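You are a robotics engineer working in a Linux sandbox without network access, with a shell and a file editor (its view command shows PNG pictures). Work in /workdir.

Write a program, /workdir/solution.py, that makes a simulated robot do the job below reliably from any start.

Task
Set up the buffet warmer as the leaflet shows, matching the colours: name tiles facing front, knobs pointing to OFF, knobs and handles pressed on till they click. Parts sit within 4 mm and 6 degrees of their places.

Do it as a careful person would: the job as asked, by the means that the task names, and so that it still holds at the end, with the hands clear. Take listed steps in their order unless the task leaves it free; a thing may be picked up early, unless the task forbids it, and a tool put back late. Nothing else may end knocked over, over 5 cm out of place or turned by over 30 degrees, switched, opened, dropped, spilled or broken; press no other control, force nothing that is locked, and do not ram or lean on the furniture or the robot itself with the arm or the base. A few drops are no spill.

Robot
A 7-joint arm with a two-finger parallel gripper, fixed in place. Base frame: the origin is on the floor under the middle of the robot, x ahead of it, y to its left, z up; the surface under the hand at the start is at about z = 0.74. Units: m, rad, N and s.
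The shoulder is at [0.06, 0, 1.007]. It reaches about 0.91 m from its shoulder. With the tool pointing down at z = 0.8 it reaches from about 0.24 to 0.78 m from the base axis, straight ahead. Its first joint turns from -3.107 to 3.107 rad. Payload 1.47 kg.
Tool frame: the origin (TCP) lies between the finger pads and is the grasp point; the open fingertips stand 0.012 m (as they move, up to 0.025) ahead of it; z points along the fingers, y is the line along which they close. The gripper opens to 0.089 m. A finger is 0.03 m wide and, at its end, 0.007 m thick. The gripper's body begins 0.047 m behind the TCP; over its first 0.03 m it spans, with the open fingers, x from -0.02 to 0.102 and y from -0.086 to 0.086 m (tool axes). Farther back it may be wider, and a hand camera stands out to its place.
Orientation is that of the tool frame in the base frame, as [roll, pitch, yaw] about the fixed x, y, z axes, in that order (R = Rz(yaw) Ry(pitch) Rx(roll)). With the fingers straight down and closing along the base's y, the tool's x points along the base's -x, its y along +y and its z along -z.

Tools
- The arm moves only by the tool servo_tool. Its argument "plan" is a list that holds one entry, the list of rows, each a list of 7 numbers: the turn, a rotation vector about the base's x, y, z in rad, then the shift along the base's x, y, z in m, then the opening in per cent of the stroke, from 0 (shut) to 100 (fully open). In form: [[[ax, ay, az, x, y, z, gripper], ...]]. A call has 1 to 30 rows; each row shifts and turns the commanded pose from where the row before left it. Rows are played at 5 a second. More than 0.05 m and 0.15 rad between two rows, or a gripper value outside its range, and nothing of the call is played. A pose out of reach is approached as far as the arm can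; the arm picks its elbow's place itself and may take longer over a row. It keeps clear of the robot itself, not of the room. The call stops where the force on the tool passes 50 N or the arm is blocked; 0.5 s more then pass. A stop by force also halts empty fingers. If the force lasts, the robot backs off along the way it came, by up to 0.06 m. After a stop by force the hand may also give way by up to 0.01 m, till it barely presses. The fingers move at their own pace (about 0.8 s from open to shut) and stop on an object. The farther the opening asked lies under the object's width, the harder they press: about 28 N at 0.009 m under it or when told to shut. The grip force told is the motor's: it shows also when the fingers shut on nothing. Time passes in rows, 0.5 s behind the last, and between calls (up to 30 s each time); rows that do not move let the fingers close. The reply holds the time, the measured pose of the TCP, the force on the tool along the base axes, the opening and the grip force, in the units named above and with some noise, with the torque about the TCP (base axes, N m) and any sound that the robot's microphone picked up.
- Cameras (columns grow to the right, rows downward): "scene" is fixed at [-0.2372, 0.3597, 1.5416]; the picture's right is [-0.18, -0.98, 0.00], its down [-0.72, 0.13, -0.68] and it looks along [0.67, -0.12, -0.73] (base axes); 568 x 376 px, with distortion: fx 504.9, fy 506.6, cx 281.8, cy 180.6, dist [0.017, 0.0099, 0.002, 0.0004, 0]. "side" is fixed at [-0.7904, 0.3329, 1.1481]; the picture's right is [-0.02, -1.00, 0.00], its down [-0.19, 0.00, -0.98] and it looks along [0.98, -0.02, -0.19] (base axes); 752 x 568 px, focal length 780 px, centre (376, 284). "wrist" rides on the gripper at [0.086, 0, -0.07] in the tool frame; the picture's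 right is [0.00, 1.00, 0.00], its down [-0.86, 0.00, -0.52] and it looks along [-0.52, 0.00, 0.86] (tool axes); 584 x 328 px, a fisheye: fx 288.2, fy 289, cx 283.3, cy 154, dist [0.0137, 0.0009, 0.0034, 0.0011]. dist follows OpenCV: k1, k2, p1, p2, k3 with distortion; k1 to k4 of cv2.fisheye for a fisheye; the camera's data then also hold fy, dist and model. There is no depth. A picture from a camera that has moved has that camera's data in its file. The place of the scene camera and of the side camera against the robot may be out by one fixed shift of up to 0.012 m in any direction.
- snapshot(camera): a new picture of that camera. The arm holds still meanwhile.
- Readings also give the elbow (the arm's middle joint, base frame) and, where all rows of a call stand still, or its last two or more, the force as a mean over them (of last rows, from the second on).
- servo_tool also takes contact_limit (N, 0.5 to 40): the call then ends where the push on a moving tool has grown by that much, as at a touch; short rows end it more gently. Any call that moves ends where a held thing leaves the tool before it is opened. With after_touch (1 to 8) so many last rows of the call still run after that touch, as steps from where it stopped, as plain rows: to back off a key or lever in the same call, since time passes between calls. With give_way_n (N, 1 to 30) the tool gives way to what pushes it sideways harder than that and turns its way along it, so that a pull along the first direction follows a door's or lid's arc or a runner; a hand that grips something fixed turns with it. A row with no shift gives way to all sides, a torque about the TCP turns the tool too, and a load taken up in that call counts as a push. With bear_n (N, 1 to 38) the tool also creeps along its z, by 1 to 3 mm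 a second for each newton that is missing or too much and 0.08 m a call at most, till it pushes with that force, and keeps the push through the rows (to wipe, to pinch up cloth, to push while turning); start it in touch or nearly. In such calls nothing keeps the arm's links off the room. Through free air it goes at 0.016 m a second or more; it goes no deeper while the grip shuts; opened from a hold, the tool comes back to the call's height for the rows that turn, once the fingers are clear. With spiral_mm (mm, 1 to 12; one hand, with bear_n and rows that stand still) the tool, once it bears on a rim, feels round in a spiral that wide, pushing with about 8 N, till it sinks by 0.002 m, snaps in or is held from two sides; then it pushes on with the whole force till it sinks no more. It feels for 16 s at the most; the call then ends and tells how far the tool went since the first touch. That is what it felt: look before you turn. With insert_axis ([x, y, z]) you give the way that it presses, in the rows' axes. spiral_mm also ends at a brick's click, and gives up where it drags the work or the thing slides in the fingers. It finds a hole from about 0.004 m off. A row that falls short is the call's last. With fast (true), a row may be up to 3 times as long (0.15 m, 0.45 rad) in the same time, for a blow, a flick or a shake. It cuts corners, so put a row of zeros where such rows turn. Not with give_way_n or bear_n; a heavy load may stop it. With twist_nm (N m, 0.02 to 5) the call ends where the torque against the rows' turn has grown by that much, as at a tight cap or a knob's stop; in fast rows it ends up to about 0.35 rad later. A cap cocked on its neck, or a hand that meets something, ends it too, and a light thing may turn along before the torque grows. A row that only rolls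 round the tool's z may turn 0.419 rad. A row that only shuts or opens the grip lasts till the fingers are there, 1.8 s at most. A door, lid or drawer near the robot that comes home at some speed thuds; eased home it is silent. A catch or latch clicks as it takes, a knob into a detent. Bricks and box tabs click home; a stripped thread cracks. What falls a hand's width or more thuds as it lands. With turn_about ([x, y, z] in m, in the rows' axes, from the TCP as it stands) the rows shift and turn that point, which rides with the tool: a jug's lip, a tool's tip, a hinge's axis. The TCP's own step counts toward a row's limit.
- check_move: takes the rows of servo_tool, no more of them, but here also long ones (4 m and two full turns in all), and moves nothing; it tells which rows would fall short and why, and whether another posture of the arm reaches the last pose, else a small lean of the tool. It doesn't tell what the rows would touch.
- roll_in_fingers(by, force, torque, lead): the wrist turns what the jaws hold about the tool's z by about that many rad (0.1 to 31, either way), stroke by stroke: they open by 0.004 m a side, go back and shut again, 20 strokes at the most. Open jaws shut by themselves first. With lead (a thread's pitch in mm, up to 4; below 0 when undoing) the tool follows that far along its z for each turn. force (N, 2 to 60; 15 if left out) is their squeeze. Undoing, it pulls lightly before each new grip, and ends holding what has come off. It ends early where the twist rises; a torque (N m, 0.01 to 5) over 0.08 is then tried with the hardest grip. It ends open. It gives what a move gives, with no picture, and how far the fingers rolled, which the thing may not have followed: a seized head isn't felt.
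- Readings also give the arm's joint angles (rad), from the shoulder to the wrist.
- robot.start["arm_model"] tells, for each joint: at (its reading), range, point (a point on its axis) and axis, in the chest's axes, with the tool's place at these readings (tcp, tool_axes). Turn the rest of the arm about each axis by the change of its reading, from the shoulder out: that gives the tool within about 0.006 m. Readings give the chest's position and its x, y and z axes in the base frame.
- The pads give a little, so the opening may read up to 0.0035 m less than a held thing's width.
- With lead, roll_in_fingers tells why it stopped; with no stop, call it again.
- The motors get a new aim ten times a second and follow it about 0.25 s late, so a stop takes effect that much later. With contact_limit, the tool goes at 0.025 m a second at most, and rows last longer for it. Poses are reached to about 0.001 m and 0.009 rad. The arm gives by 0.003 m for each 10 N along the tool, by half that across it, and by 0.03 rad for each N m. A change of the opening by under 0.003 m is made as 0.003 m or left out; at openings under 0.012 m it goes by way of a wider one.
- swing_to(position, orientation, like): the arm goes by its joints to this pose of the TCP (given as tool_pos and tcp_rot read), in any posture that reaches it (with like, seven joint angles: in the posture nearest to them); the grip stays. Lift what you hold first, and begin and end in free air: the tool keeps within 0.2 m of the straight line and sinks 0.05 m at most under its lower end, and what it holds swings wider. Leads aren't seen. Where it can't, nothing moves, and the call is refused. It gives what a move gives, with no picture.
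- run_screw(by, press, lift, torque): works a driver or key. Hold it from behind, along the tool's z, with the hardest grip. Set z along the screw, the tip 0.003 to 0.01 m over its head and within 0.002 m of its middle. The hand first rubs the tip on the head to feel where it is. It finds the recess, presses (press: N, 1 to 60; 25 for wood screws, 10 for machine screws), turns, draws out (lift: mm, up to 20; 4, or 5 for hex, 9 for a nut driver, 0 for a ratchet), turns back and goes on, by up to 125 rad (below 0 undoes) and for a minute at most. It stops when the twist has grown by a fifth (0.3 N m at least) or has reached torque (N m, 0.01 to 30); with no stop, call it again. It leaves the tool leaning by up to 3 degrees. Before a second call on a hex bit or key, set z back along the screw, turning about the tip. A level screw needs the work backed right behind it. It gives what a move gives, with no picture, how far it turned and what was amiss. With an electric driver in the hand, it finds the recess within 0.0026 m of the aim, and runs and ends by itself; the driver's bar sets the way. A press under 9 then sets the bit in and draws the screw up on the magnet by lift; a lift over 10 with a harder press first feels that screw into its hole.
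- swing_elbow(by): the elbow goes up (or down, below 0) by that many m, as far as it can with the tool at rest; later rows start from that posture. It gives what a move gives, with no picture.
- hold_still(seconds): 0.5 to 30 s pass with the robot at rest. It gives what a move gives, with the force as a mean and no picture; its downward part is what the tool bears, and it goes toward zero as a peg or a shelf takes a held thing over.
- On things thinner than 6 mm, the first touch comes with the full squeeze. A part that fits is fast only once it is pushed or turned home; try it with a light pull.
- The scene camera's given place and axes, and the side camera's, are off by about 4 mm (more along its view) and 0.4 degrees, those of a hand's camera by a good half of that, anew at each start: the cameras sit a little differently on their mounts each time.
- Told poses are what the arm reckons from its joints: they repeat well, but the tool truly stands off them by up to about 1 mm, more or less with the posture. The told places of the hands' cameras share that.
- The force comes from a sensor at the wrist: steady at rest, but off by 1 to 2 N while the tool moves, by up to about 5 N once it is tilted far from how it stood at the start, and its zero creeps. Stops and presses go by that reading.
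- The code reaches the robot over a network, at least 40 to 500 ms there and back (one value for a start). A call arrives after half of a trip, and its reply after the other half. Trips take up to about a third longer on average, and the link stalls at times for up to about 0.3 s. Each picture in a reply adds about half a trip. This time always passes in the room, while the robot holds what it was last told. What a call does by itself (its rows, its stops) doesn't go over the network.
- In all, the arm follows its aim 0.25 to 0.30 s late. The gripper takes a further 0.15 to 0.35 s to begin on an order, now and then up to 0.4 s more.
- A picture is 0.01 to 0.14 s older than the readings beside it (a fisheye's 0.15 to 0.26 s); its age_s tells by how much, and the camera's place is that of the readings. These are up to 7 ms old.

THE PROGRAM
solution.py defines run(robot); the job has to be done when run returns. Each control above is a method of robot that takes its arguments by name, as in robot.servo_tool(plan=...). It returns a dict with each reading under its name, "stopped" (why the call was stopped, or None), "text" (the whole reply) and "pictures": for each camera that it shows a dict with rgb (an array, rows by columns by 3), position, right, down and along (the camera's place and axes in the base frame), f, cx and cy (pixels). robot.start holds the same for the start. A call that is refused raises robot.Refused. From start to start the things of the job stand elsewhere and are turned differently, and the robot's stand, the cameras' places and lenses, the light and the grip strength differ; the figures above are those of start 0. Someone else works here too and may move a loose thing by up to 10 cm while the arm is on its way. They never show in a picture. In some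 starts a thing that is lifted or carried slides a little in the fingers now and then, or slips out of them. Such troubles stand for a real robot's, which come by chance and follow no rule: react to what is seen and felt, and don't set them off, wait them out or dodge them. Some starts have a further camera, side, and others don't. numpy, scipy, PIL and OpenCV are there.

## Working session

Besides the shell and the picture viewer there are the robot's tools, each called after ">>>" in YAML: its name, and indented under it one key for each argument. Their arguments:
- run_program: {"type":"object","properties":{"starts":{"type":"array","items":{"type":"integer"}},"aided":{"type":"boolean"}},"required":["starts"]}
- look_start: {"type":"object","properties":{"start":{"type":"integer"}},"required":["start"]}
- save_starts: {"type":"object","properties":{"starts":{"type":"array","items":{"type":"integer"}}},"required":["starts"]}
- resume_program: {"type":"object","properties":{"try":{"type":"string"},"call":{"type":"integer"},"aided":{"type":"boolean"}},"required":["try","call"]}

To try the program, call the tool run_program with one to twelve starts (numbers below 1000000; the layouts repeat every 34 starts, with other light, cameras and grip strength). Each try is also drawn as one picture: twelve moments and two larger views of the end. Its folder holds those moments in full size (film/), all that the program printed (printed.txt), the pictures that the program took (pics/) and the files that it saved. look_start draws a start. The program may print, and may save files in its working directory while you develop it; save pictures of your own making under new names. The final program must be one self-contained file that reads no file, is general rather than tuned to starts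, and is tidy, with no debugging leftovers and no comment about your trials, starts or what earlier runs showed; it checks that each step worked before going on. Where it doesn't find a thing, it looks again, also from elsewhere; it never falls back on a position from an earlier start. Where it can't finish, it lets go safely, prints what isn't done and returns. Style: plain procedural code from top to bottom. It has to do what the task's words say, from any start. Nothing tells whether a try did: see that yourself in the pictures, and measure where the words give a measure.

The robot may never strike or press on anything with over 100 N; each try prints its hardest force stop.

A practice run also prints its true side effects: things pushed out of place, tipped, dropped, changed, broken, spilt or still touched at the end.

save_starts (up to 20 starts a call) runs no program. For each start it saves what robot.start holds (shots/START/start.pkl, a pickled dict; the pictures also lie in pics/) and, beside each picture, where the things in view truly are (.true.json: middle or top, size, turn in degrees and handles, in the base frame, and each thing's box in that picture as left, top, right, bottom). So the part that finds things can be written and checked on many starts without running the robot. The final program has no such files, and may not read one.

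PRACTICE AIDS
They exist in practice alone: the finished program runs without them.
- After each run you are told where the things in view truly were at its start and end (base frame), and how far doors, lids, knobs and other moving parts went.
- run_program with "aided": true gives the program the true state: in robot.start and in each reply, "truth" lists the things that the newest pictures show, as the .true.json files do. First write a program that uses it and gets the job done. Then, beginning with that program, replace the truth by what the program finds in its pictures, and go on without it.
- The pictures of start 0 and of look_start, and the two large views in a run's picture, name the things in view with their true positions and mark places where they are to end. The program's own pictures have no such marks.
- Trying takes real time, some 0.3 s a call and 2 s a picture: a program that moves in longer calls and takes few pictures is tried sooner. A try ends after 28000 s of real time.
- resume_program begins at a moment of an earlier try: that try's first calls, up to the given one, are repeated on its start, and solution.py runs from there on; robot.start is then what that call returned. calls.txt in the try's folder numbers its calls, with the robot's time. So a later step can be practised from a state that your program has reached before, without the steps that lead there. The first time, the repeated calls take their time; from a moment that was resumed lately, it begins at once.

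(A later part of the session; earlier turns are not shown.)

```bash
cd /workdir && sed -n 339,372p runs/032_start31/log.txt | cut -c1-230; echo; sed -n 288,320p runs/032_start62/log.txt | cut -c1-230; grep -h "SITS spoon" runs/032_*/log.txt runs/031_*/log.txt runs/029_*/log.txt| cut -c1-120
```

```text
t1584 TAKE spoon yellow cost 2.0 w34 grip z [-0.   0.5 -0.9] x [-0.   0.9  0.5] at [ 209.6 -256.8   12.2] r[ 0.   0.  -0.5] [ 0.  -0.2 -0.   2.5  0.7  0.5 -1.3]
    v136 fit spoon 0.80 d [0. 0. 0.] t [0.  0.  0.3] [ 209.6 -256.8   12.2] r[ 0.   0.  -0.2]
      shows 0.49
    t1598 play {} asked [0. 0. 0.] went [0.  0.  0.1] F [ 0.4 -0.3 -0.7] gap 33.5 |  
    v137 fit spoon 0.63 d [1.1 0.  0.6] t [-0.   0.6  0. ] in hand
      slid [ 0.6 -0.   1.5]
      TRUE in hand-est [ 0.5 -0.1 -0.9] yaw 0.0 tilt 0
    v137 fit warmer 0.72 d [-0.1 -0.   0. ] t [ 0.  0. -0.] [0. 0. 0.] r[ 0.  0. -0.]
      above -0.9 at [-124.8   73.9] -0.1 F [ 0.1  0.4 -0.1] off [0.2 0.5] gap 33.5
    t1630 play {'bear_n': 5, 'insert_axis': [0, 0, -1]} asked [0. 0. 0.] went [ 0.3  0.3 -0.1] F [ 0.1 -0.3  5.2] gap 33.5 |  
    t1632 NEWPOS yellow buffet spoon [541. 550. 844.] tilt 0 yaw -45.0 tool [538.3 547.  890.9] was []
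    v142 FREE spoon 29 0.33 [-119.    75.9   39. ] r[ 0.8 -8.4 -1.2]
t1656 v142 LOCATE spoon yellow True [-118.9   75.9   38.5] r[ 0.9 -8.6 -1.4] tilt 9
      TRUE located-est [ 3.2 -0.5  2.4] yaw 1.8 tilt 0
    v138 SITS spoon yellow False 0.39 [-8.8  1.  -1.4] [ 0.9 -8.6 -1.4]
      TRUE placed-est [-0.2  0.6  0.2] yaw 0.4 tilt 0
the yellow spoon: it does not sit right
    swing ended in [ 0.9  0.  -0.5  2.1  0.3  0.6 -0.6] wanted [ 0.4 -0.  -0.   2.1  0.3  0.6 -0.6]
    v144 fit warmer 0.74 d [-0.3 -0.9  0. ] t [0. 0. 0.] [0. 0. 0.] r[0. 0. 0.]
    v145 fit spoon 0.21 d [ 3.2 -1.7  0. ] t [-0.   0.  -0.9] [-115.4   75.1   38.5] r[ 0.8 -8.6 -2.3]
      shows 0.42
t1673 TAKE spoon yellow cost 0.3 w34 grip z [-0.   0.5 -0.9] x [-0.   0.9  0.5] at [-115.4   75.1   38.5] r[ 0.8 -8.6 -2.3] [ 1.1  0.5 -0.2  1.7 -0.3  0.5  0.4]
    v146 fit spoon 0.20 d [0.7 0.4 0. ] t [-0.  -0.   5.2] [-114.7   75.6   38.5] r[ 1.2 -8.5  2.9]
      shows 0.23
    t1687 play {} asked [0. 0. 0.] went [ 1.4 -1.1  0.6] F [ 1.8 -2.   0.2] gap 33.3 |  
    v147 fit spoon 0.13 d [-0.  -0.   0.2] t [-0.  -0.1  0. ] in hand
      slid [-1.5 -0.   2.8]
      TRUE in hand-est [ 3.3 -3.4 -3.9] yaw -2.1 tilt 5
    v147 fit warmer 0.70 d [-0.   1.1  0. ] t [ 0.  0. -0.] [0. 0. 0.] r[ 0.  0. -0.]
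      above 30.0 at [-125.1   75.2] 12.6 F [-0.3  0.1 -0.1] off [0.1 0.5] gap 32.5
      above 30.0 at [-124.9   75.7] 12.6 F [ 0.  -0.1  0. ] off [0.1 0.4] gap 32.5
      above 29.9 at [-124.1   75.7] 20.1 F [ 0.1  0.  -0.2] off [0.6 0.6] gap 32.5
      above 30.0 at [-125.9   74.9] 5.4 F [-0.1  0.4 -0.2] off [-0.4 -0.3] gap 32.5
      above 29.9 at [-124.6   74.9] 12.6 F [-0.3  0.1  0.3] off [-0.6 -0.2] gap 32.5

t1257 TAKE spoon yellow cost 2.2 w34 grip z [-0.   0.5 -0.9] x [-0.   0.9  0.5] at [ 163.  -245.    11.9] r[ 0.   0.  -4.4] [ 0.  -0.3 -0.   2.6  0.7  0.5 -1.3]
    v96 fit spoon 0.82 d [0.  0.1 0. ] t [ 0.   0.  -0.1] [ 163.  -244.9   11.9] r[ 0.   0.  -4.4]
      shows 0.58
    t1268 play {} asked [0. 0. 0.] went [0.  0.  0.1] F [2.  0.7 0.4] gap 33.5 |  
    v97 fit spoon 0.20 d [0.2 0.  0. ] t [ 0.   0.2 -0. ] in hand
      slid [-0.3  0.   0.9]
      TRUE in hand-est [1.4 0.2 0.3] yaw -0.6 tilt 1
    v97 fit warmer 0.73 d [-0.1 -0.6 -0. ] t [0. 0. 0.] [ 0. -0.  0.] r[0. 0. 0.]
      above -0.2 at [-125.5   74. ] -0.1 F [1.3 2.3 1. ] off [-0.2  0.2] gap 33.5
    t1298 play {'bear_n': 5, 'insert_axis': [0, 0, -1]} asked [0. 0. 0.] went [1.  0.6 0.2] F [1.7 0.2 4.7] gap 33.5 |  
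    t1300 NEWPOS yellow buffet spoon [529. 490. 844.] tilt 0 yaw -43.0 tool [526.1 487.4 892. ] was []
    v102 FREE spoon 28 0.37 [-121.    75.8   39. ] r[ 1.1 -5.6 -1.6]; 24 0.26 [-116.9   73.3  159.6] r[171.2 -19.1 -36.3]
t1321 v102 LOCATE spoon yellow True [-121.1   75.8   39. ] r[ 1.  -4.9 -2.2] tilt 5
      TRUE located-est [1.9 0.2 1.2] yaw 2.4 tilt 0
    v98 SITS spoon yellow False 0.41 [-4.9  0.5 -0.8] [ 1.  -4.9 -2.2]
      TRUE placed-est [ 0.3  0.9 -0.1] yaw 0.2 tilt 0
the yellow spoon: it does not sit right
    v104 fit warmer 0.76 d [ 0.1 -0.1  0. ] t [ 0.  0. -0.] [0. 0. 0.] r[ 0.  0. -0.]
    v105 fit spoon 0.53 d [ 3.9 -0.5  0. ] t [-0.   0.   0.7] [-117.4   75.3   39. ] r[ 1.1 -4.9 -1.4]
      shows 0.53
t1337 TAKE spoon yellow cost 0.3 w34 grip z [-0.   0.5 -0.9] x [-0.   0.9  0.5] at [-117.4   75.3   39. ] r[ 1.1 -4.9 -1.4] [ 0.9  0.3 -0.1  2.  -0.2  0.4  0.2]
    v106 fit spoon 0.46 d [ 0. -0.  0.] t [ 0.  -0.  -0.2] [-117.4   75.3   39. ] r[ 1.1 -4.9 -1.6]
      shows 0.46
    t1349 play {} asked [0. 0. 0.] went [-0.3  0.2 -0.1] F [ 2.1  0.6 -0.1] gap 32.8 |  
    v107 fit spoon 0.14 d [ 0.2 -0.  -0.1] t [-0.   0.3  0. ] in hand
      slid [ 0.2 -0.  -0.1]
      TRUE in hand-est [ 0.6 -3.5 -1.1] yaw 2.1 tilt 5
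    v107 fit warmer 0.71 d [0.1 0.3 0.1] t [0. 0. 0.] [-0.  0.  0.] r[0. 0. 0.]
      above 33.5 at [-124.4   75.3] -0.3 F [1.3 2.  0.7] off [-0.   0.4] gap 32.8
      above 33.5 at [-123.9   75.3] -0.3 F [1.1 2.2 0.9] off [ 0.6 -0. ] gap 32.8
      above 34.0 at [-124.    74.9] 7.1 F [1.1 2.1 0.4] off [ 0.3 -0.3] gap 32.8
      above 34.0 at [-124.7   74.2] -8.0 F [1.1 2.3 0.4] off [ 0.1 -0.5] gap 32.8
      above 33.5 at [-123.9   75.7] -0.2 F [0.9 2.1 0.5] off [-0.8  0.2] gap 32.8
    v138 SITS spoon yellow False 0.39 [-8.8  1.  -1.4] [ 0.9 -8.6 -1.4]
    v99 SITS spoon yellow True 0.41 [-0.7 -0.1  0.1] [ 0.  -0.3 -1.1]
    v103 SITS spoon red True 0.91 [-0.1  1.  -0.7] [-0.2 -0.1 -0.1]
    v107 SITS spoon green True 0.98 [-0.2  1.6 -0.6] [-0.5 -0.1  0. ]
    v111 SITS spoon yellow True 0.82 [ 0.1  0.4 -0.9] [-0.   0.1  0.1]
    v111 SITS spoon red True 0.80 [ 0.6 -0.4 -0.2] [ 0.3  0.4 -0. ]
    v111 SITS spoon green True 0.77 [ 1.1  0.1 -1.3] [0.2 0.6 0.5]
    v111 SITS spoon yellow True 0.96 [-0.6  0.5 -0.5] [ 0.  -0.1  0.1]
    v115 SITS spoon red True 0.97 [ 1.   0.4 -0.6] [ 0.1 -0.  -0. ]
    v119 SITS spoon green True 0.96 [ 0.1 -0.3 -0.1] [ 0.2 -0.   0.4]
    v123 SITS spoon yellow True 0.85 [-0.3 -0.3 -0.3] [ 0.3  0.2 -0.8]
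    v123 SITS spoon red True 0.92 [ 0.9 -0.   0.2] [0.1 0.2 0.2]
    v123 SITS spoon green True 0.91 [ 1.2  0.1 -0.1] [0.1 0.5 1. ]
    v98 SITS spoon yellow False 0.41 [-4.9  0.5 -0.8] [ 1.  -4.9 -2.2]
    v131 SITS spoon yellow False 0.01 [ 0. -0.  0.] [ 0.  0. -0.]
    v97 SITS spoon yellow True 0.47 [ 0.5 -0.1  0.1] [-0.   0.2 -0.1]
    v101 SITS spoon red True 0.98 [ 0.5 -1.6  0.3] [ 0.8  0.1 -0.2]
    v105 SITS spoon green True 0.99 [ 0.1  0.9 -0.1] [-0.3  0.1  0.2]
    v109 SITS spoon yellow True 0.87 [ 0.2 -0.   0. ] [ 0.5  0.3 -0.1]
    v109 SITS spoon red True 0.95 [ 0.4 -0.   0.8] [-0.   0.2 -0. ]
    v109 SITS spoon green True 0.85 [ 0.6  0.2 -0.1] [-0.   0.6  0.1]
    v70 SITS spoon yellow True 0.95 [-0.6  0.7 -0.3] [ 0.  -0.  -0.3]
    v102 SITS spoon red True 0.90 [-0.9  0.5 -0.5] [ 0.  0. -1.]
    v125 SITS spoon green True 0.91 [ 0.8  0.3 -0.8] [ 0.  -0.  -1.2]
    v132 SITS spoon yellow True 0.87 [ 0.1 -0.8 -0.3] [ 0.5  0.1 -0.9]
    v132 SITS spoon red True 0.87 [-0.4 -1.   0.1] [-0.1  0.  -0.5]
    v132 SITS spoon green True 0.86 [ 0.3 -1.2  0.4] [0.1 0.3 0.3]
    v68 SITS spoon yellow True 0.83 [0.3 0.  0.3] [ 0.  -0.1  0.2]
    v72 SITS spoon red True 0.91 [ 1.1  0.6 -0.1] [-0.1  0.1  0.1]
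    v76 SITS spoon green True 0.82 [ 0.5  0.2 -0.2] [0.3 0.1 0.6]
    v80 SITS spoon yellow True 0.71 [ 1.3 -0.2 -0.1] [0.3 0.1 1.3]
    v80 SITS spoon red True 0.71 [1.  0.1 0.5] [-0.   0.1  0.4]
    v80 SITS spoon green True 0.75 [ 1.1  0.7 -0.7] [-0.3  0.2 -0.3]
    v76 SITS spoon yellow True 0.98 [ 0.   1.5 -0.3] [-0.5 -0.1 -0.2]
    v80 SITS spoon red True 0.96 [-0.3  0.6 -0.6] [ 0.  -0.2 -0.2]
    v84 SITS spoon green True 0.90 [ 0.4 -2.5 -0.6] [ 1.4 -0.  -0.3]
    v88 SITS spoon yellow True 0.72 [ 1.1 -0.2  0.2] [-0.4  0.3 -0.4]
    v88 SITS spoon red True 0.80 [ 0.8 -0.6  0.8] [-0.2  0.5 -1. ]
    v88 SITS spoon green True 0.81 [ 0.9 -2.5  0.1] [ 1.   0.4 -1. ]
    v124 SITS spoon yellow True 0.23 [ 0.7 -0.7 -0. ] [ 0.3  0.3 -0.8]
    v128 SITS spoon red True 0.88 [ 0.3  1.7 -0.2] [-0.5  0.3  1.6]
    v132 SITS spoon green True 0.95 [ 0.4 -1.   0.4] [ 0.3  0.  -0. ]
    v136 SITS spoon yellow True 0.69 [-0.1  0.2 -0.3] [ 0.2  0.4 -0.1]
    v136 SITS spoon red True 0.76 [ 0.8 -0.1  1. ] [-0.2 -0.   1.8]
    v136 SITS spoon green True 0.75 [ 0.6  0.4 -0.4] [-0.1 -0.3 -0.7]
    v242 SITS spoon yellow True 0.72 [-0.2  0.7 -0.4] [ 0.1  0.2 -0.3]
    v242 SITS spoon red True 0.76 [0.6 0.3 1.7] [-0.4 -0.3  1.8]
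    v242 SITS spoon green True 0.76 [ 0.7  0.8 -0.1] [-0.1 -0.6 -0.4]
    v402 SITS spoon yellow True 0.68 [-0.   0.8 -0.4] [-0.2  0.2 -1.3]
    v402 SITS spoon red True 0.70 [0.8 0.6 0.8] [ 0.1 -0.4  0.2]
    v402 SITS spoon green True 0.79 [1.5 0.6 0.3] [-0.1  0.4 -2.9]
    v74 SITS spoon yellow True 0.71 [ 1.2 -0.3  0.2] [0.4 0.4 0.6]
    v78 SITS spoon red True 0.77 [-0.8  0.5  0.1] [-0.2 -0.4  0.9]
    v82 SITS spoon green True 0.72 [-1.   0.6  0.1] [-0.3 -0.4  0.9]
    v86 SITS spoon yellow True 0.67 [ 0.7 -0.6 -0.5] [ 0.7  0.4 -1.2]
    v86 SITS spoon red True 0.80 [ 0.6 -0.   0. ] [-0.2  0.6 -0.9]
    v86 SITS spoon green True 0.80 [ 0.1  0.1 -0. ] [-0.1  0.3 -0.9]
    v71 SITS spoon yellow True 0.96 [ 1.4  1.3 -0. ] [-0.4  0.   0.2]
    v75 SITS spoon red True 0.97 [1.5 1.3 0.2] [-0.4  0.2 -0.2]
    v79 SITS spoon green True 0.97 [ 1.4  0.6 -0.3] [-0.   0.1 -0.4]
    v83 SITS spoon yellow True 0.81 [-0.8  0.8 -0.3] [0.1 0.2 1.5]
    v83 SITS spoon red True 0.85 [-0.4  0.8  0.1] [-0.6  0.2 -0.1]
    v83 SITS spoon green True 0.87 [ 0.3  0.7 -0.5] [-0.4  0.3 -0.5]
    v68 SITS spoon yellow True 0.44 [-0.4 -0.   0. ] [ 0.1 -0.1 -0.3]
    v72 SITS spoon red True 0.98 [ 0.8  1.2 -0.4] [-0.3  0.1 -0.1]
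    v76 SITS spoon green True 0.79 [-0.2 -0.3  0.1] [-0.  0.  0.]
    v80 SITS spoon yellow True 0.71 [-0.5  0.5 -0.6] [0.1 0.2 0.3]
    v80 SITS spoon red True 0.76 [-0.4 -0.4  0.6] [-0.4 -0.5 -1.3]
    v80 SITS spoon green True 0.78 [-1.1  0.5  0.3] [ 0.2 -0.3 -0.9]
    v73 SITS spoon yellow True 0.31 [-0.4  0.9  0. ] [-0.4 -0.2  0.9]
    v77 SITS spoon red True 0.85 [-0.3 -0.2 -0.1] [0.2 0.1 0.7]
    v81 SITS spoon green True 0.85 [ 0.1 -0.  -0. ] [ 0.   0.1 -0.2]
    v85 SITS spoon yellow True 0.74 [-0.1 -0.1  0.2] [0.1 0.1 2.6]
    v85 SITS spoon red True 0.76 [0.  0.4 0.5] [-0.4 -0.   0.7]
    v85 SITS spoon green True 0.84 [ 1.   0.5 -0.2] [ 0.2  0.2 -0.9]
    v68 SITS spoon yellow True 0.42 [-0.4  1.   0. ] [-0.4 -0.2  0.1]
    v72 SITS spoon red True 0.80 [-0.2  0.8  0.1] [-0.4 -0.1  0. ]
    v76 SITS spoon green True 0.74 [ 0.2  0.2 -0.1] [-0.1  0.1  0.6]
    v80 SITS spoon yellow True 0.73 [-0.3  0.  -0.1] [ 0.1  0.1 -0.1]
    v80 SITS spoon red True 0.83 [0.  0.3 0.7] [-0.3  0.1 -1.1]
    v80 SITS spoon green True 0.86 [ 0.7 -0.2  0.2] [ 0.1  0.3 -0.6]
    v72 SITS spoon yellow True 0.38 [-0.4  0.3  0.1] [-0.1 -0.2 -0.3]
    v76 SITS spoon red True 0.73 [0.4 0.2 0.1] [-0.   0.2 -0.2]
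    v80 SITS spoon green True 0.69 [-0.3  0.6  0.2] [-0.2 -0.1  0.6]
    v84 SITS spoon yellow True 0.60 [ 0.2 -1.1  0.1] [0.7 0.3 0.1]
    v84 SITS spoon red True 0.74 [-0.6 -1.2  1.3] [-0.2 -0.5  0.3]
    v84 SITS spoon green True 0.72 [-2.1 -0.7  0.8] [ 0.1 -0.1 -0.3]
    v69 SITS spoon yellow True 0.35 [-0.1 -0.6  0. ] [ 0.3 -0.  -0.7]
    v73 SITS spoon red True 0.99 [-0.3  0.7 -0.3] [-0.1 -0.1  0. ]
    v77 SITS spoon green True 0.86 [0.4 0.1 0.1] [-0.   0.1  0.1]
    v81 SITS spoon yellow True 0.82 [-0.   0.7 -0.2] [-0.1  0.2 -1.5]
    v81 SITS spoon red True 0.82 [-0.1  0.4  0.6] [-0.4  0.1 -0.4]
    v81 SITS spoon green True 0.82 [ 0.8  0.4 -0.3] [-0.1  0.2 -0. ]
    v81 SITS spoon yellow True 0.98 [ 0.6  1.4 -0.4] [-0.4  0.  -0.1]
    v85 SITS spoon red True 0.96 [-0.1  0.6 -0.4] [-0.  -0.2  0. ]
    v89 SITS spoon green True 0.93 [ 0.2  1.  -0.1] [-0.3  0.1  0.3]
    v93 SITS spoon yellow True 0.78 [ 1.1 -0.3 -0.1] [ 0.3  0.6 -0.2]
    v93 SITS spoon red True 0.77 [-0.6 -0.3 -1.3] [-0.1  0.1 -0.3]
    v93 SITS spoon green True 0.79 [ 0.7  0.3 -1. ] [-0.2  0.2  0.4]
    v75 SITS spoon yellow True 0.29 [ 1.3 -1.3  0. ] [ 0.6  0.6 -1.3]
    v79 SITS spoon red True 0.71 [-0.5 -0.1  0.3] [ 0.2 -0.2  0.7]
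    v83 SITS spoon green True 0.71 [-0.9  0.7  0.1] [-0.3 -0.4  1.3]
    v87 SITS spoon yellow True 0.76 [-0.4 -0.1  0.2] [ 0.  -0.   0.1]
    v87 SITS spoon red True 0.79 [ 0.1 -0.7  0.8] [-0.   0.3 -0.4]
    v87 SITS spoon green True 0.83 [-0.1  0.7  0.1] [0.1 0.1 0.7]
```

```bash
cd /workdir && cat src/c_cam.py src/d_fit.py src/e_search.py
```

```text
# ---------------------------------------------------------------- cameras

def camera_pose(picture):
    """The camera's told pose: x to the picture's right, y down, z along the view."""
    return frame(picture["position"], picture["along"], np.array(picture["right"], float))


def ramp(x, zero, one):
    return np.clip((x - zero) / (one - zero), 0, 1)


def paint_maps(rgb, white):
    """For each of PAINTS, how well each pixel agrees with it (0 to 1). `white` is the colour of the steel top."""
    r, g, b = np.moveaxis(cv2.GaussianBlur(rgb.astype(np.float32), (0, 0), 0.8) / white + 0.03, -1, 0)
    red, blue = np.log(r / g), np.log(b / g)
    neutral = ramp(abs(red + blue), 0.35, 0.15)
    grey = ramp(red - blue, 0.4, 0.18) * neutral
    maps = (ramp(blue, -0.62, -1.0) * ramp(abs(red - 0.22), 0.35, 0.2), ramp(red + blue, 0.27, 0.55) * ramp(red, 0.2, 0.4),
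            ramp(red, -0.06, -0.28) * ramp(blue, -0.05, -0.25), grey * ramp(g, 0.42, 0.62),
            np.maximum(grey * ramp(g, 0.85, 0.6), ramp(r + g + b, 0.75, 0.5)), grey,
            ramp(red - blue, 0.25, 0) * neutral * (1 - 0.5 * ramp(g, 0.6, 0.85)),
            ramp(red - blue, 0.18, 0.4) * ramp(abs(red + blue - 0.05), 0.35, 0.2) * ramp(g, 0.9, 0.65))
    return {paint: values.astype(np.float32) for paint, values in zip(PAINTS, maps)}


def new_view(picture, on_hand):
    """A picture with its camera's data and with what the hand hides in it."""
    view = SimpleNamespace(rgb=picture["rgb"], told=camera_pose(picture), on_hand=on_hand, tool=S.tool,
                           focus=np.array([picture["f"], picture.get("fy", picture["f"])]),
                           centre=np.array([picture["cx"], picture["cy"]]), dist=picture.get("dist", np.zeros(5)),
                           fisheye=picture.get("model") == "fisheye", gap=S.gap)
    return prepared(view)


def prepared(view):
    rgb = view.rgb
    pixels = rgb.reshape(-1, 3)
    rank = np.argsort(pixels[:, 1])
    bright = pixels[rank[int(0.75 * len(rank)):int(0.95 * len(rank))]].mean(0) / 1.22
    view.white = S.white if view.on_hand and S.white is not None else bright
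    view.smooth = cv2.GaussianBlur(rgb.astype(np.float32), (0, 0), 0.6) / np.float32(view.white)
    view.paint = paint_maps(rgb, view.white)
    view.fingers = solids([(view.tool, [("box", 1000 * np.array(centre), 1000 * np.array(half))
                                        for centre, half in finger_boxes(view.gap)])])
    view.lit = np.zeros(rgb.shape[:2], np.uint8)
    view.lit[3:-3, 3:-3] = 1
    if view.fisheye:
        columns, rows = np.meshgrid(np.arange(rgb.shape[1]), np.arange(rgb.shape[0]))
        view.lit[np.hypot(columns - view.centre[0], rows - view.centre[1]) > 1.03 * view.focus[0]] = 0
    view.open = view.lit.copy()
    for T, half in zip(view.fingers.poses, view.fingers.halves):
        corners = project(view, carry(T, box_points((0, 0, 0), half + 0.001, 0.02)))
        cv2.fillConvexPoly(view.open, cv2.convexHull(corners.astype(np.int32)), 0)
    return view


def eye(view):
    """The camera's true pose, as far as it is known."""
    return view.told @ S.mount_error if view.on_hand else view.told


def project(view, points):
    """Pixels (column, row) of points."""
    T, k = eye(view), view.dist
    x, y, z = np.moveaxis((points - T[:3, 3]) @ T[:3, :3], -1, 0)
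    if view.fisheye:
        radius = np.hypot(x, y) + 1e-12
        angle = np.arctan2(radius, z)
        scale = angle * np.polyval([k[3], k[2], k[1], k[0], 1], angle ** 2) / radius
        a, b = x * scale, y * scale
    else:
        x, y = x / np.maximum(z, 0.01), y / np.maximum(z, 0.01)
        r2 = np.minimum(x * x + y * y, 4)
        scale = np.polyval([k[4], k[1], k[0], 1], r2)
        a = x * scale + 2 * k[2] * x * y + k[3] * (r2 + 2 * x * x)
        b = y * scale + 2 * k[3] * x * y + k[2] * (r2 + 2 * y * y)
    return np.stack([a, b], -1) * view.focus + view.centre


def sample(image, pixels):
    """The values of an image at a 2D array of pixels."""
    return cv2.remap(image, pixels.astype(np.float32), None, cv2.INTER_LINEAR)


def snapshot(camera="wrist"):
    return new_view(S.robot.snapshot(camera=camera)["pictures"][camera], camera == "wrist")


def look(target, distance, lean=0.0, roll=0.0, part=None, way=None):
    """Take a picture of a point from about a distance, looking down and by about `lean` to the back (or another way).

    The point shows above the middle of the picture, clear of the fingers. Little should hide the `part`.
    """
    goals, costs, outward = [], [], unit((target - S.shoulder) * [1, 1, 0])
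    way = S.back if way is None else way
    for more_lean in (0, 0.2, 0.4, 0.6, -0.25, -0.5, -0.8):
        sight = unit(np.tan(lean) * way + np.tan(more_lean) * outward - UP)
        for further in (1, 1.25, 1.65):
            camera = frame(target - further * distance * sight, sight, np.cross(way, UP))
            hidden = crossed(carry(part.pose, part_points(part.kind)), camera[:3, 3], occluders(part)).mean() if part else 0
            for more_roll in (0, -0.4, 0.4, -0.9, 0.9, -1.5, 1.5, np.pi):
                goals.append(camera @ spin(roll + more_roll) @ pose(turn=(-0.18, 0, 0)) @ np.linalg.inv(S.mount))
                costs.append(3 * abs(more_lean) + 1.6 * abs(more_roll) ** 0.5 + 4 * (further - 1) + 12 * hidden)
    q, strains = postures(goals)
    costs, room, hand = strains + costs, obstacles(), hand_and_load()
    for k in np.argsort(costs):
        if strains[k] < 5 and clearance(q[k], room, hand) > 0.035:
            with suppress(NoWay):
                travel(goals[k], q[k])
                return snapshot()
    raise NoWay("there is no place to look from")


# ---------------------------------------------------------------- fitting shapes to pictures

def crossed(points, camera, room, grow=0.0, beyond=False):
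    """Which sight lines pass through a solid between the camera and their points (or also beyond them)."""
    halves = np.maximum(room.halves + grow, 1e-6)[:, None]
    start = (camera - room.poses[:, None, :3, 3]) @ room.poses[:, :3, :3] / halves
    along = (points - camera) @ room.poses[:, :3, :3] / halves + 1e-12
    first, last = (-np.sign(along) - start) / along, (np.sign(along) - start) / along
    rounded = np.column_stack([room.discs | room.bowls] * 2 + [room.bowls])[:, None]
    a, b = (along * along * rounded).sum(2) + 1e-12, (along * start * rounded).sum(2)
    square = b * b - a * ((start * start * rounded).sum(2) - 1)
    root = np.sqrt(np.maximum(square, 0))
    first, last = np.maximum(first.max(2), (-b - root) / a), np.minimum(last.min(2), (-b + root) / a)
    return ((first < last) & (last > 0) & (beyond | (first < 1))).any(0)


def edges(shapes, camera, spacing):
    """Points and tangents along the edges and the outlines of solids, seen from a camera in their frame."""
    points, tangents = [], []

    def line(a, b):
        count = max(int(np.linalg.norm(b - a) / spacing), 2)
        points.append(a + np.outer((np.arange(count) + 0.5) / count, b - a))
        tangents.append(np.tile(b - a, (count, 1)))

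    def ellipse(about, a, b):
        count = max(int(np.pi * (np.linalg.norm(a) + np.linalg.norm(b)) / spacing), 16)
        angles = np.arange(count) * 2 * np.pi / count
        points.append(about + np.outer(np.cos(angles), a) + np.outer(np.sin(angles), b))
        tangents.append(np.outer(np.cos(angles), b) - np.outer(np.sin(angles), a))

    for form, centre, half in shapes:
        centre, (x, y, z) = np.array(centre) / 1000, np.diag(half) / 1000
        levels = (centre + z, centre - z) if half[2] else (centre,)
        if form == "box":
            for a, b in ((x, y), (y, -x), (-x, -y), (-y, x)):
                for level in levels:
                    line(level + a - b, level + a + b)
                if half[2]:
                    line(centre + a + b - z, centre + a + b + z)
        elif form == "disc":
            for level in levels:
                ellipse(level, x, y)
            to_camera = camera - centre
            opening = np.arccos(min(x[0] / np.hypot(*to_camera[:2]), 1))
            for angle in (heading(to_camera) - opening, heading(to_camera) + opening) if half[2] else ():
                side = centre + x * np.cos(angle) + y * np.sin(angle)
                line(side - z, side + z)
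        else:
            sizes = np.array(half) / 1000
            sight = frame((0, 0, 0), (camera - centre) / sizes, np.array([1.0, 0.1, 0.1]))
            ellipse(centre, sight[:3, 0] * sizes, sight[:3, 1] * sizes)
    return np.vstack(points), unit(np.vstack(tangents))


def occluders(thing):
    """The solids that may hide a thing: the floor, its own rack and the other things."""
    bodies = [(other.pose, shapes_of(other)) for other in S.things
              if other is not thing and other.kind not in ("table", "unseen")]
    return solids([(np.eye(4), SHAPES["table"][:1]), (thing.pose, shapes_of(thing)[len(SHAPES[thing.kind]):]), *bodies])


def outline(thing, camera, spacing):
    """For each paint of a thing, the points of its outline and their outward directions; all in its own frame."""
    for paint, _, rounding, shapes in LOOKS[thing.kind]:
        shapes = [(form, centre, np.subtract(half, rounding)) for form, centre, half in shapes]
        points, tangents = edges(shapes, camera, spacing)
        across, own = unit(np.cross(tangents, points - camera)), solids([(np.eye(4), shapes)])
        left, right = (crossed(points + side * across, camera, own, beyond=True) for side in (3e-4, -3e-4))
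        outward = (across * np.where(left, -1, 1)[:, None])[left != right]
        if len(outward):
            yield thing.colour if paint == "own" else paint, points[left != right] + outward * rounding / 1000, outward


def silhouette(thing, view, others):
    """What a view shows of a thing's outline."""
    camera = eye(view)[:3, 3]
    local = carry(np.linalg.inv(thing.pose), camera)
    body = solids([(thing.pose, SHAPES[thing.kind])])
    for paint, points, outward in outline(thing, local, max(4 * np.linalg.norm(local) / view.focus[0], 0.002)):
        placed = carry(thing.pose, points)
        keep = sample(view.lit, project(view, placed)[None])[0] > 0
        keep &= ~(crossed(placed, camera, view.fingers, 0.001) | crossed(placed, camera, body, -0.003)
                  | crossed(placed + 0.003 * unit(camera - placed), camera, others))
        if keep.any():
            yield paint, points[keep], outward[keep]


def find_edges(view, paint, points, outward, reach):
    """Search the picture across an outline. Returns where its edge is, its normals, and how sure each point is."""
    pixels = project(view, points)
    tangents = unit(project(view, points + 1e-4 * np.cross(outward, unit(points - eye(view)[:3, 3]))) - pixels)
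    normals = tangents[:, ::-1] * [1, -1]
    normals *= np.sign(((project(view, points + 1e-4 * outward) - pixels) * normals).sum(1))[:, None]
    offsets = np.arange(-reach - 3, reach + 3.1, 0.5)
    lines = [pixels[:, None] + offsets[:, None] * normals[:, None] + aside * tangents[:, None] for aside in (-1.3, 0, 1.3)]
    colour = np.mean([sample(view.smooth, line) for line in lines], 0)
    painted = np.mean([sample(view.paint[paint], line) for line in lines], 0)
    slope = np.linalg.norm(colour[:, 8:-4] - colour[:, 4:-8] + colour[:, 7:-5] - colour[:, 5:-7], axis=2)
    inside = np.maximum(painted[:, :-12], painted[:, 2:-10])
    outside = np.minimum(painted[:, 12:], painted[:, 10:-2])
    offsets, rows = offsets[6:-6], np.arange(len(points))
    peak = (slope[:, 1:-1] >= slope[:, :-2]) & (slope[:, 1:-1] > slope[:, 2:])
    merit = (np.minimum(slope, 0.5) ** 0.5 * (0.1 + inside) * (1.25 - outside) * np.exp(-0.5 * (offsets / reach) ** 2))
    k = np.argmax(merit[:, 1:-1] * peak, 1) + 1
    before, at, after = slope[rows, k - 1], slope[rows, k], slope[rows, k + 1]
    shift = offsets[k] + np.clip(0.25 * (before - after) / np.minimum(before - 2 * at + after, -1e-6), -0.5, 0.5)
    sure = peak[rows, k - 1] * ramp(at, 0.05, 0.15) * inside[rows, k] * (1 - 0.5 * outside[rows, k])
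    return pixels + shift[:, None] * normals, normals, sure


def fit(thing, views, spread, reaches=(8, 4, 2), about=None, calibrate=False):
    """Move a thing's pose till its outline lies on the edges in the views.

    `spread` is how far it may be off: shifts along and turns about the axes of the pose `about` (the base axes
    at the thing, if left out). With `calibrate` the hand camera's mounting is corrected as well.
    Returns the share of the outline that the pictures bear out.
    """
    start, mount = thing.pose, S.mount_error
    others, about = occluders(thing), pose(start[:3, 3]) if about is None else about
    spread = np.r_[spread, np.array([0.003, 0.003, 0.006] + [0.006] * 3) * calibrate]
    free, x = np.flatnonzero(spread), np.zeros(12)

    def apply(x):
        thing.pose = about @ pose(x[:3], x[3:6]) @ np.linalg.inv(about) @ start
        S.mount_error = mount @ pose(x[6:9], x[9:])

    def misses(x):
        apply(x)
        return np.concatenate([((project(view, carry(thing.pose, points)) - pixels) * normals).sum(1)
                               for view, points, pixels, normals, _ in found])

    for reach in reaches:
        found = [(view, points, *find_edges(view, paint, carry(thing.pose, points), outward @ thing.pose[:3, :3].T, reach))
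                 for view in views for paint, points, outward in silhouette(thing, view, others)]
        if sum(len(entry[1]) for entry in found) < 12:
            return 0.0
        sure, miss = np.concatenate([entry[4] for entry in found]), misses(x)
        worth = min(25 * len(views) / len(miss), 1)  # neighbouring points err alike
        J = np.column_stack([(misses(x + 1e-5 * np.eye(12)[k]) - miss) / 1e-5 for k in free])
        step, prior = np.zeros(len(free)), 1 / spread[free] ** 2
        for width in np.array([1, 0.5, 0.25, 0.25, 0.25]) * reach:
            weights = worth * sure / (1 + ((miss + J @ step) / width) ** 2) ** 2
            step = -np.linalg.solve(J.T @ (weights[:, None] * J) + np.diag(prior), J.T @ (weights * miss) + prior * x[free])
        x[free] += step
        miss = misses(x)
    return float(np.mean(sure * np.exp(-0.5 * miss ** 2)))


def best_fit(thing, views, starts, *options):
    """Fit a thing from each of some poses on and keep the best outcome; in doubt, that from the first."""
    found = []
    for count, thing.pose in enumerate(starts):
        found.append((fit(thing, views, *options) - 0.03 * (count > 0), thing.pose))
    support, thing.pose = max(found, key=lambda entry: entry[0])
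    return support


def borne_out(thing, view, directions):
    """For each of some directions, how well a picture bears out the part of a thing's outline that faces that way."""
    total, count = np.full(len(directions), 0.15), 0.5  # what does not show at all is neither borne out nor refuted
    for paint, points, outward in silhouette(thing, view, occluders(thing)):
        points, outward = carry(thing.pose, points), outward @ thing.pose[:3, :3].T
< truncated lines 278-307 >
...unit(eye(view)[:3, 3] - top[33, 33]) @ knob.pose[:3, 2], 0) ** 2
        red, green, blue = np.moveaxis(sample(view.smooth, pixels), -1, 0)
        count, brightness = count + shown, brightness + shown * red
        redness = redness + shown * (2 * red - green - blue) / (red + green + blue + 0.1)
    redness, brightness = np.where(radius < 0.0125, redness / count, 0), brightness / count
    redness = np.maximum(redness - np.median(redness[radius < 0.0125]), 0)
    hole = brightness[radius < 0.002].mean() < 0.55 * np.median(brightness[radius < 0.0125])
    spots = np.column_stack([x.ravel(), y.ravel()])
    bearing = redness.ravel() ** 2 @ unit(spots)
    weights = (ramp(redness, 0.2 * redness.max(), 0.5 * redness.max()) * (radius > 0.003)).ravel()
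    weights *= (spots @ unit(bearing) > 0) & (abs(spots @ unit(bearing[::-1] * [1, -1])) < 0.0045)
    if hole or redness.max() < 0.08 or not weights.any():
        return False
    mean = np.average(spots, 0, weights)
    lengthwise = np.linalg.eigh(np.cov(spots.T, aweights=weights, bias=True))[1][:, 1]
    knob.pose = knob.pose @ spin(heading(unit(mean) + lengthwise * np.sign(lengthwise @ mean)) - np.pi / 2)
    return True


def read_name(tile, views, expected):
    """Turn a tile's pose so that its name is on the front, above the middle; in doubt, as is expected."""
    x, z = np.meshgrid(np.linspace(-0.016, 0.016, 33), np.r_[0.004:0.0125:0.001, -0.004:-0.0125:-0.001])
    others, found = occluders(tile), []
    for flip, turn in np.ndindex(2, 4):
        centred = tile.pose @ pose((0, 0, 0.022), flip * np.pi * UP) @ pose(turn=(0, turn * np.pi / 2, 0))
        points = carry(centred, np.stack([x, 0 * x - 0.003, z], -1))
        count, strokes = 20, np.array([1.2, 0.4])  # a face that does not show beats a blank one
        for view in views:
            camera, pixels = eye(view)[:3, 3], project(view, points)
            shown = sample(view.open, pixels) * ~crossed(points.reshape(-1, 3), camera, others, 0.001).reshape(x.shape)
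            shown = (shown[:, 2:] * shown[:, :-2] * (unit(centred[:3, 3] - camera) @ centred[:3, 1] > 0.3)).reshape(2, -1)
            shade = np.log(sample(view.smooth, pixels).sum(2) + 0.1)
            count = count + shown.sum(1)
            strokes = strokes + (shown * abs(shade[:, 2:] - shade[:, :-2]).reshape(2, -1)).sum(1)
        (upper, lower), surprise = strokes / count, np.linalg.norm(difference(expected, centred)[1])
        found.append((upper - lower - 0.004 * surprise, centred @ pose((0, 0, -0.022))))
    tile.pose = max(found, key=lambda entry: entry[0])[1]


# ---------------------------------------------------------------- searching

# The ways in which a part may rest on the table, each with the turns that look different.
STANDING, RACKED, ON_SIDE = np.eye(4), pose((0, 0, 0.012)), pose((0, 0.023, 0.0095), (np.pi / 2, 0, 0))
RESTS = {"handle": [(STANDING, (0, 3.1)), (ON_SIDE, (0, 6.2))], "knob": [(STANDING, (0, 0))],
         "crock": [(STANDING, (0, 0))], "lid": [(STANDING, (0, 0))],
         "tile": [(RACKED, (-1.57, 1.5))], "spoon": [(RACKED, (-1.57, 1.5))]}


def new_area(centre, half_sizes, views, cell=0.003):
    """A level rectangle about a pose, cut into cells, with the views in which it is searched."""
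    x, y = np.meshgrid(*(np.arange(-half, half, cell) for half in half_sizes))
    return SimpleNamespace(pose=centre, cells=np.stack([x, y, 0 * x], -1), cell=cell, views=views, layers={})


def layer(area, height):
    """For each paint, how far the views agree (-1 to 1) that the area's cells have it at a height."""
    key = round(height, 3)
    if key not in area.layers:
        points = carry(area.pose, area.cells + height * UP)
        count, total = 0.3, dict.fromkeys(PAINTS, 0.0)
        for view in area.views:
            pixels = project(view, points)
            shown = sample(view.open, pixels).astype(np.float32)
            count = count + shown
            for paint in PAINTS:
                total[paint] = total[paint] + shown * (2 * sample(view.paint[paint], pixels) - 1)
        area.layers[key] = {paint: total[paint] / count for paint in PAINTS}
    return area.layers[key]


def candidates(kind, colour, area, rest, turns):
    """Poses of a thing that rests in the area, turned by an angle within `turns`, with their scores, best first.

    A cut through the thing must show its paint just inside its outline, and not just outside.
    """
    radius = np.linalg.norm(carry(rest, look_points(kind))[:, :2], axis=1).max()
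    span = np.arange(-int(radius / area.cell) - 4, int(radius / area.cell) + 5) * area.cell
    x, y = np.meshgrid(span, span)
    angles, scores = np.arange(turns[0], turns[1] + 1e-6, 1.5 * area.cell / radius), []
    for angle in angles:
        parts = []
        for paint, heights, _, shapes in LOOKS[kind]:
            tall = [(form, centre, (*half[:2], half[2] + 20 * (half[2] < 1))) for form, centre, half in shapes]
            for height in carry(rest, np.outer(heights, UP) / 1000)[:, 2]:
                cut = np.column_stack([x.ravel(), y.ravel(), np.full(x.size, height)])
                depth = distances(cut, solids([(spin(angle) @ rest, tall)])).min(0).reshape(x.shape)
                inside = (depth < 0.4 * area.cell).astype(np.uint8)
                inner = inside - cv2.erode(inside, np.ones((3, 3)))
                outer = cv2.dilate(inside, np.ones((5, 5))) - inside
                kernel = (inner / inner.sum() - outer / outer.sum()) / 2
                parts.append(cv2.filter2D(layer(area, height)[colour if paint == "own" else paint], -1, kernel,
                                          borderType=cv2.BORDER_CONSTANT))
        scores.append(np.mean(parts, 0))
    best, which = np.max(scores, 0), np.argmax(scores, 0)
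    for _ in range(40):
        row, column = np.unravel_index(best.argmax(), best.shape)
        yield area.pose @ pose(area.cells[row, column], angles[which[row, column]] * UP) @ rest, best[row, column]
        best[np.linalg.norm(area.cells - area.cells[row, column], axis=2) < 7 * area.cell] = -1


def look_points(kind):
    return np.vstack([box_points(centre, half, 1000) for *_, shapes in LOOKS[kind] for _, centre, half in shapes]) / 1000


def overlaps(thing):
    """Whether a part would stand in something that is known to be there."""
    others = [(other.pose, SHAPES[other.kind]) for other in S.things if other is not thing and other.kind != "unseen"]
    return any(distances(carry(thing.pose, points), solids(others)).min() < -depth
               for points, depth in ((part_points(thing.kind), 0.005), (core_points(thing.kind), 0)))


def find_parts(kind, colour, area, count):
    """Look for up to `count` parts of a kind and colour that are not known yet; they are added to the known things."""
    found = []
    for rest, turns in RESTS[kind]:
        tried = 0
        for where, score in candidates(kind, colour, area, rest, turns):
            part = new_thing(kind, where, colour)
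            part.racked = rest is RACKED
            if overlaps(part) or (colour and colour_of(part, area.views) != colour):
                continue
            found.append((score + fit(part, area.views, (0.005, 0.005, 0, 0, 0, 0.2 * (kind in LONG)), (4, 3, 2)), part))
            tried += 1
            if tried == count + 3:
                break
    parts = []
    for merit, part in sorted(found, key=lambda entry: -entry[0]):
        if len(parts) < count and merit > {"crock": 0.27, "handle": 0.57}.get(kind, 0.65) and not overlaps(part):
            if kind == "knob":
                read_pointer(part, area.views)
            parts.append(part)
            S.things.append(part)
    return parts


def find_fixture(kind, area, rest, turns):
    """The warmer, the table or the leaflet where it shows best in an area, and how well it shows."""
    found = []
    for (where, score), _ in zip(candidates(kind, None, area, rest, turns), range(3)):
        thing = new_thing(kind, where)
        found.append((score + fit(thing, area.views, (0.02, 0.02, 0, 0, 0, 0.05), (8, 6, 4, 2)), thing))
    return max(found, key=lambda entry: entry[0])[::-1]


def paints_of(thing):
    return [thing.colour if paint == "own" else paint for paint, *_ in LOOKS[thing.kind]]


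def unexplained(view, paint, lost):
    """The map of a paint in a view, without the known things that have it."""
    values = view.paint[paint].copy()
    for thing in S.things:
        if thing is not lost and thing.kind in (*RESTS, "leaflet"):
            for shapes in (shapes for own, (*_, shapes) in zip(paints_of(thing), LOOKS[thing.kind]) if own == paint):
                hull = cv2.convexHull(project(view, carry(thing.pose, edges(shapes, np.ones(3), 0.01)[0])).astype(np.int32))
                cv2.polylines(cv2.fillConvexPoly(values, hull, 0), [hull], True, 0, 2)
    return values


def volumes(part, area):
    """What the views show in the cells above an area: the part's paints, and edges (as the square of their normal)."""
    points = carry(area.pose, area.cells + np.arange(0, 0.17, area.cell)[:, None, None, None] * UP)
    count, edged, painted = 0.3, 0, dict.fromkeys(paints_of(part), 0)
    for view in area.views:
        pixels = project(view, points).reshape(-1, points.shape[2], 2)
        shown = sample(view.open, pixels)
        rows, columns = np.gradient(sample(view.smooth, pixels), axis=(0, 1))
        normals = ((columns + 1j * rows) ** 2).sum(2)
        count, edged = count + shown, edged + shown * normals / (abs(normals) + 0.006)
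        for paint in painted:
            painted[paint] = painted[paint] + shown * sample(unexplained(view, paint, part), pixels)
    shape = points.shape[:3]
    return {paint: (total / count).reshape(shape) for paint, total in painted.items()}, (edged / count).reshape(shape)


def tumbled(part, area):
    """Likely poses of a part that lies anyhow in an area, best first.

    With one side up after the other, its outline from above is laid on edges of its paint at random, and then shaken.
    Places and directions in the level plane are complex numbers, counted in cells.
    """
    (painted, edged), random, found = volumes(part, area), np.random.default_rng(), []
    odds = np.cumsum((abs(edged) * maximum_filter(painted[paints_of(part)[0]], (1, 3, 3))).astype(float) ** 4)

    def at(volume, places, levels):
        cell = [np.rint(values).astype(int) for values in (levels, places.imag, places.real)]
        return volume.ravel()[np.ravel_multi_index(cell, volume.shape, mode="clip")]

    for count in range(55 if part.kind in ("crock", "lid") else 90):
        up = spin(2.4 * count)[:3, :3] @ pose(turn=(0, np.arccos(1 - (count + 0.5) / 45), 0))[:3, 2]
        tilt = np.linalg.inv(frame((0, 0, 0), up, np.array([1.0, 0.1, 0.1])))
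        lines = [(paint, *(carry(tilt, points) / area.cell @ [(1, 0), (1j, 0), (0, 1)]).T,
                  carry(tilt, outward) @ (1, 1j, 0)) for paint, points, outward in outline(part, up, 0.009)]
        cell = np.unravel_index(np.searchsorted(odds, random.uniform(0, odds[-1], 2500)), edged.shape)
        _, places, levels, outward = lines[0]
        k = random.integers(len(places), size=len(cell[0]))
        turn = np.exp(1j * np.angle(np.sqrt(edged[cell]) * random.choice((-1, 1), len(k)) / outward[k]))
        place, level = cell[2] + 1j * cell[1] - turn * places[k], cell[0] - levels[k].real
        for shake in (1.2, 0.6, 0):
            score = 0
            for paint, places, levels, outward in lines:
                places, outward = place[:, None] + np.outer(turn, places), np.outer(turn, outward)
                levels = level[:, None] + levels.real
                inside, outside = (at(painted[paint], places + step * outward, levels) for step in (-0.6, 1))
                score += (inside * (1 - 0.5 * outside) * (at(edged, places, levels) * outward.conj() ** 2).real).mean(1)
            best = np.repeat(np.argsort(-score)[:15], 20)
            noise = shake * random.normal(size=(4, len(best))) * (np.arange(len(best)) % 20 > 0)
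            place, level = place[best] + noise[0] + 1j * noise[1], level[best] + noise[2]
            turn = turn[best] * np.exp(0.1j * noise[3])
        where = area.cells[0, 0] + area.cell * np.array([place[0].real, place[0].imag, level[0]])
        found.append((score.max(), area.pose @ pose(where, np.angle(turn[0]) * UP) @ tilt))
    return [where for _, where in sorted(found, key=lambda entry: -entry[0])]


def could_rest(part):
    """Whether a part is over the table and touches something; not in the warmer's body, on the leaflet or a known one."""
    points, cores = carry(part.pose, part_points(part.kind)), carry(part.pose, core_points(part.kind))
    height = points[:, 2].min() - TABLE_HEIGHT
    to_warmer, to_leaflet = (distances(cores, solids([(thing.pose, shapes_of(thing))])).min()
                             for thing in (S.warmer, S.leaflet))
    twins = [middle(other) for other in S.things if other is not part and other.kind == part.kind]
    return (-0.008 < height and min(height, distances(points, occluders(part)).min()) < 0.008
            and (abs(carry(np.linalg.inv(S.table_top.pose), middle(part))[:2]) < (0.62, 0.24)).all()
            and to_warmer > -0.004 and to_leaflet > 0.012
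            and all(np.linalg.norm(twin - middle(part)) > 0.012 for twin in twins))


def fit_freely(part, views, starts):
    """Fit a part in all six directions from each of some poses on. Returns (merit, support, pose), best first.

    The merit grows with the length of outline that is borne out, so a pose that hides the part gains nothing.
    """
    found = []
    for part.pose in starts:
        support = fit(part, views, (0.006, 0.006, 0.006, 0.2, 0.2, 0.2), (5, 3, 2), pose(middle(part)))
        length = sum(len(points) for view in views for _, points, _ in silhouette(part, view, occluders(part)))
        found.append(((support - 0.2) * length, support * could_rest(part), part.pose))
    return sorted((entry for entry in found if entry[1] > 0.25), key=lambda entry: -entry[0])


def lay_flat(part):
    """Set a part that was measured to lie nearly flat on the table or the warmer quite flat on it."""
    if part.kind not in LONG:
        part.pose = frame(part.pose[:3, 3], part.pose[:3, 2], np.cross(UP, part.pose[:3, 2]) + [1e-6, 0, 0])
    axis = part.pose[:3, abs(part.pose[2, :3]).argmax()]
    turn, centre = np.cross(axis * np.sign(axis[2]), UP), pose(middle(part))
    if np.linalg.norm(turn) < {"knob": 0.45, "crock": 0.03, "lid": 0.03}.get(part.kind, 0.07):
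        part.pose = centre @ pose(turn=turn) @ np.linalg.inv(centre) @ part.pose
    lowest = carry(part.pose, part_points(part.kind))[:, 2].min() - TABLE_HEIGHT
    x, y, _ = carry(np.linalg.inv(S.warmer.pose), middle(part))
    gap = lowest - (0 if abs(x) > 0.215 or y < -0.1265 else 0.032 if y < -0.062 else 0.076)
    part.pose = shifted(part.pose, -gap * (-0.005 < gap < 0.003) * UP)
```

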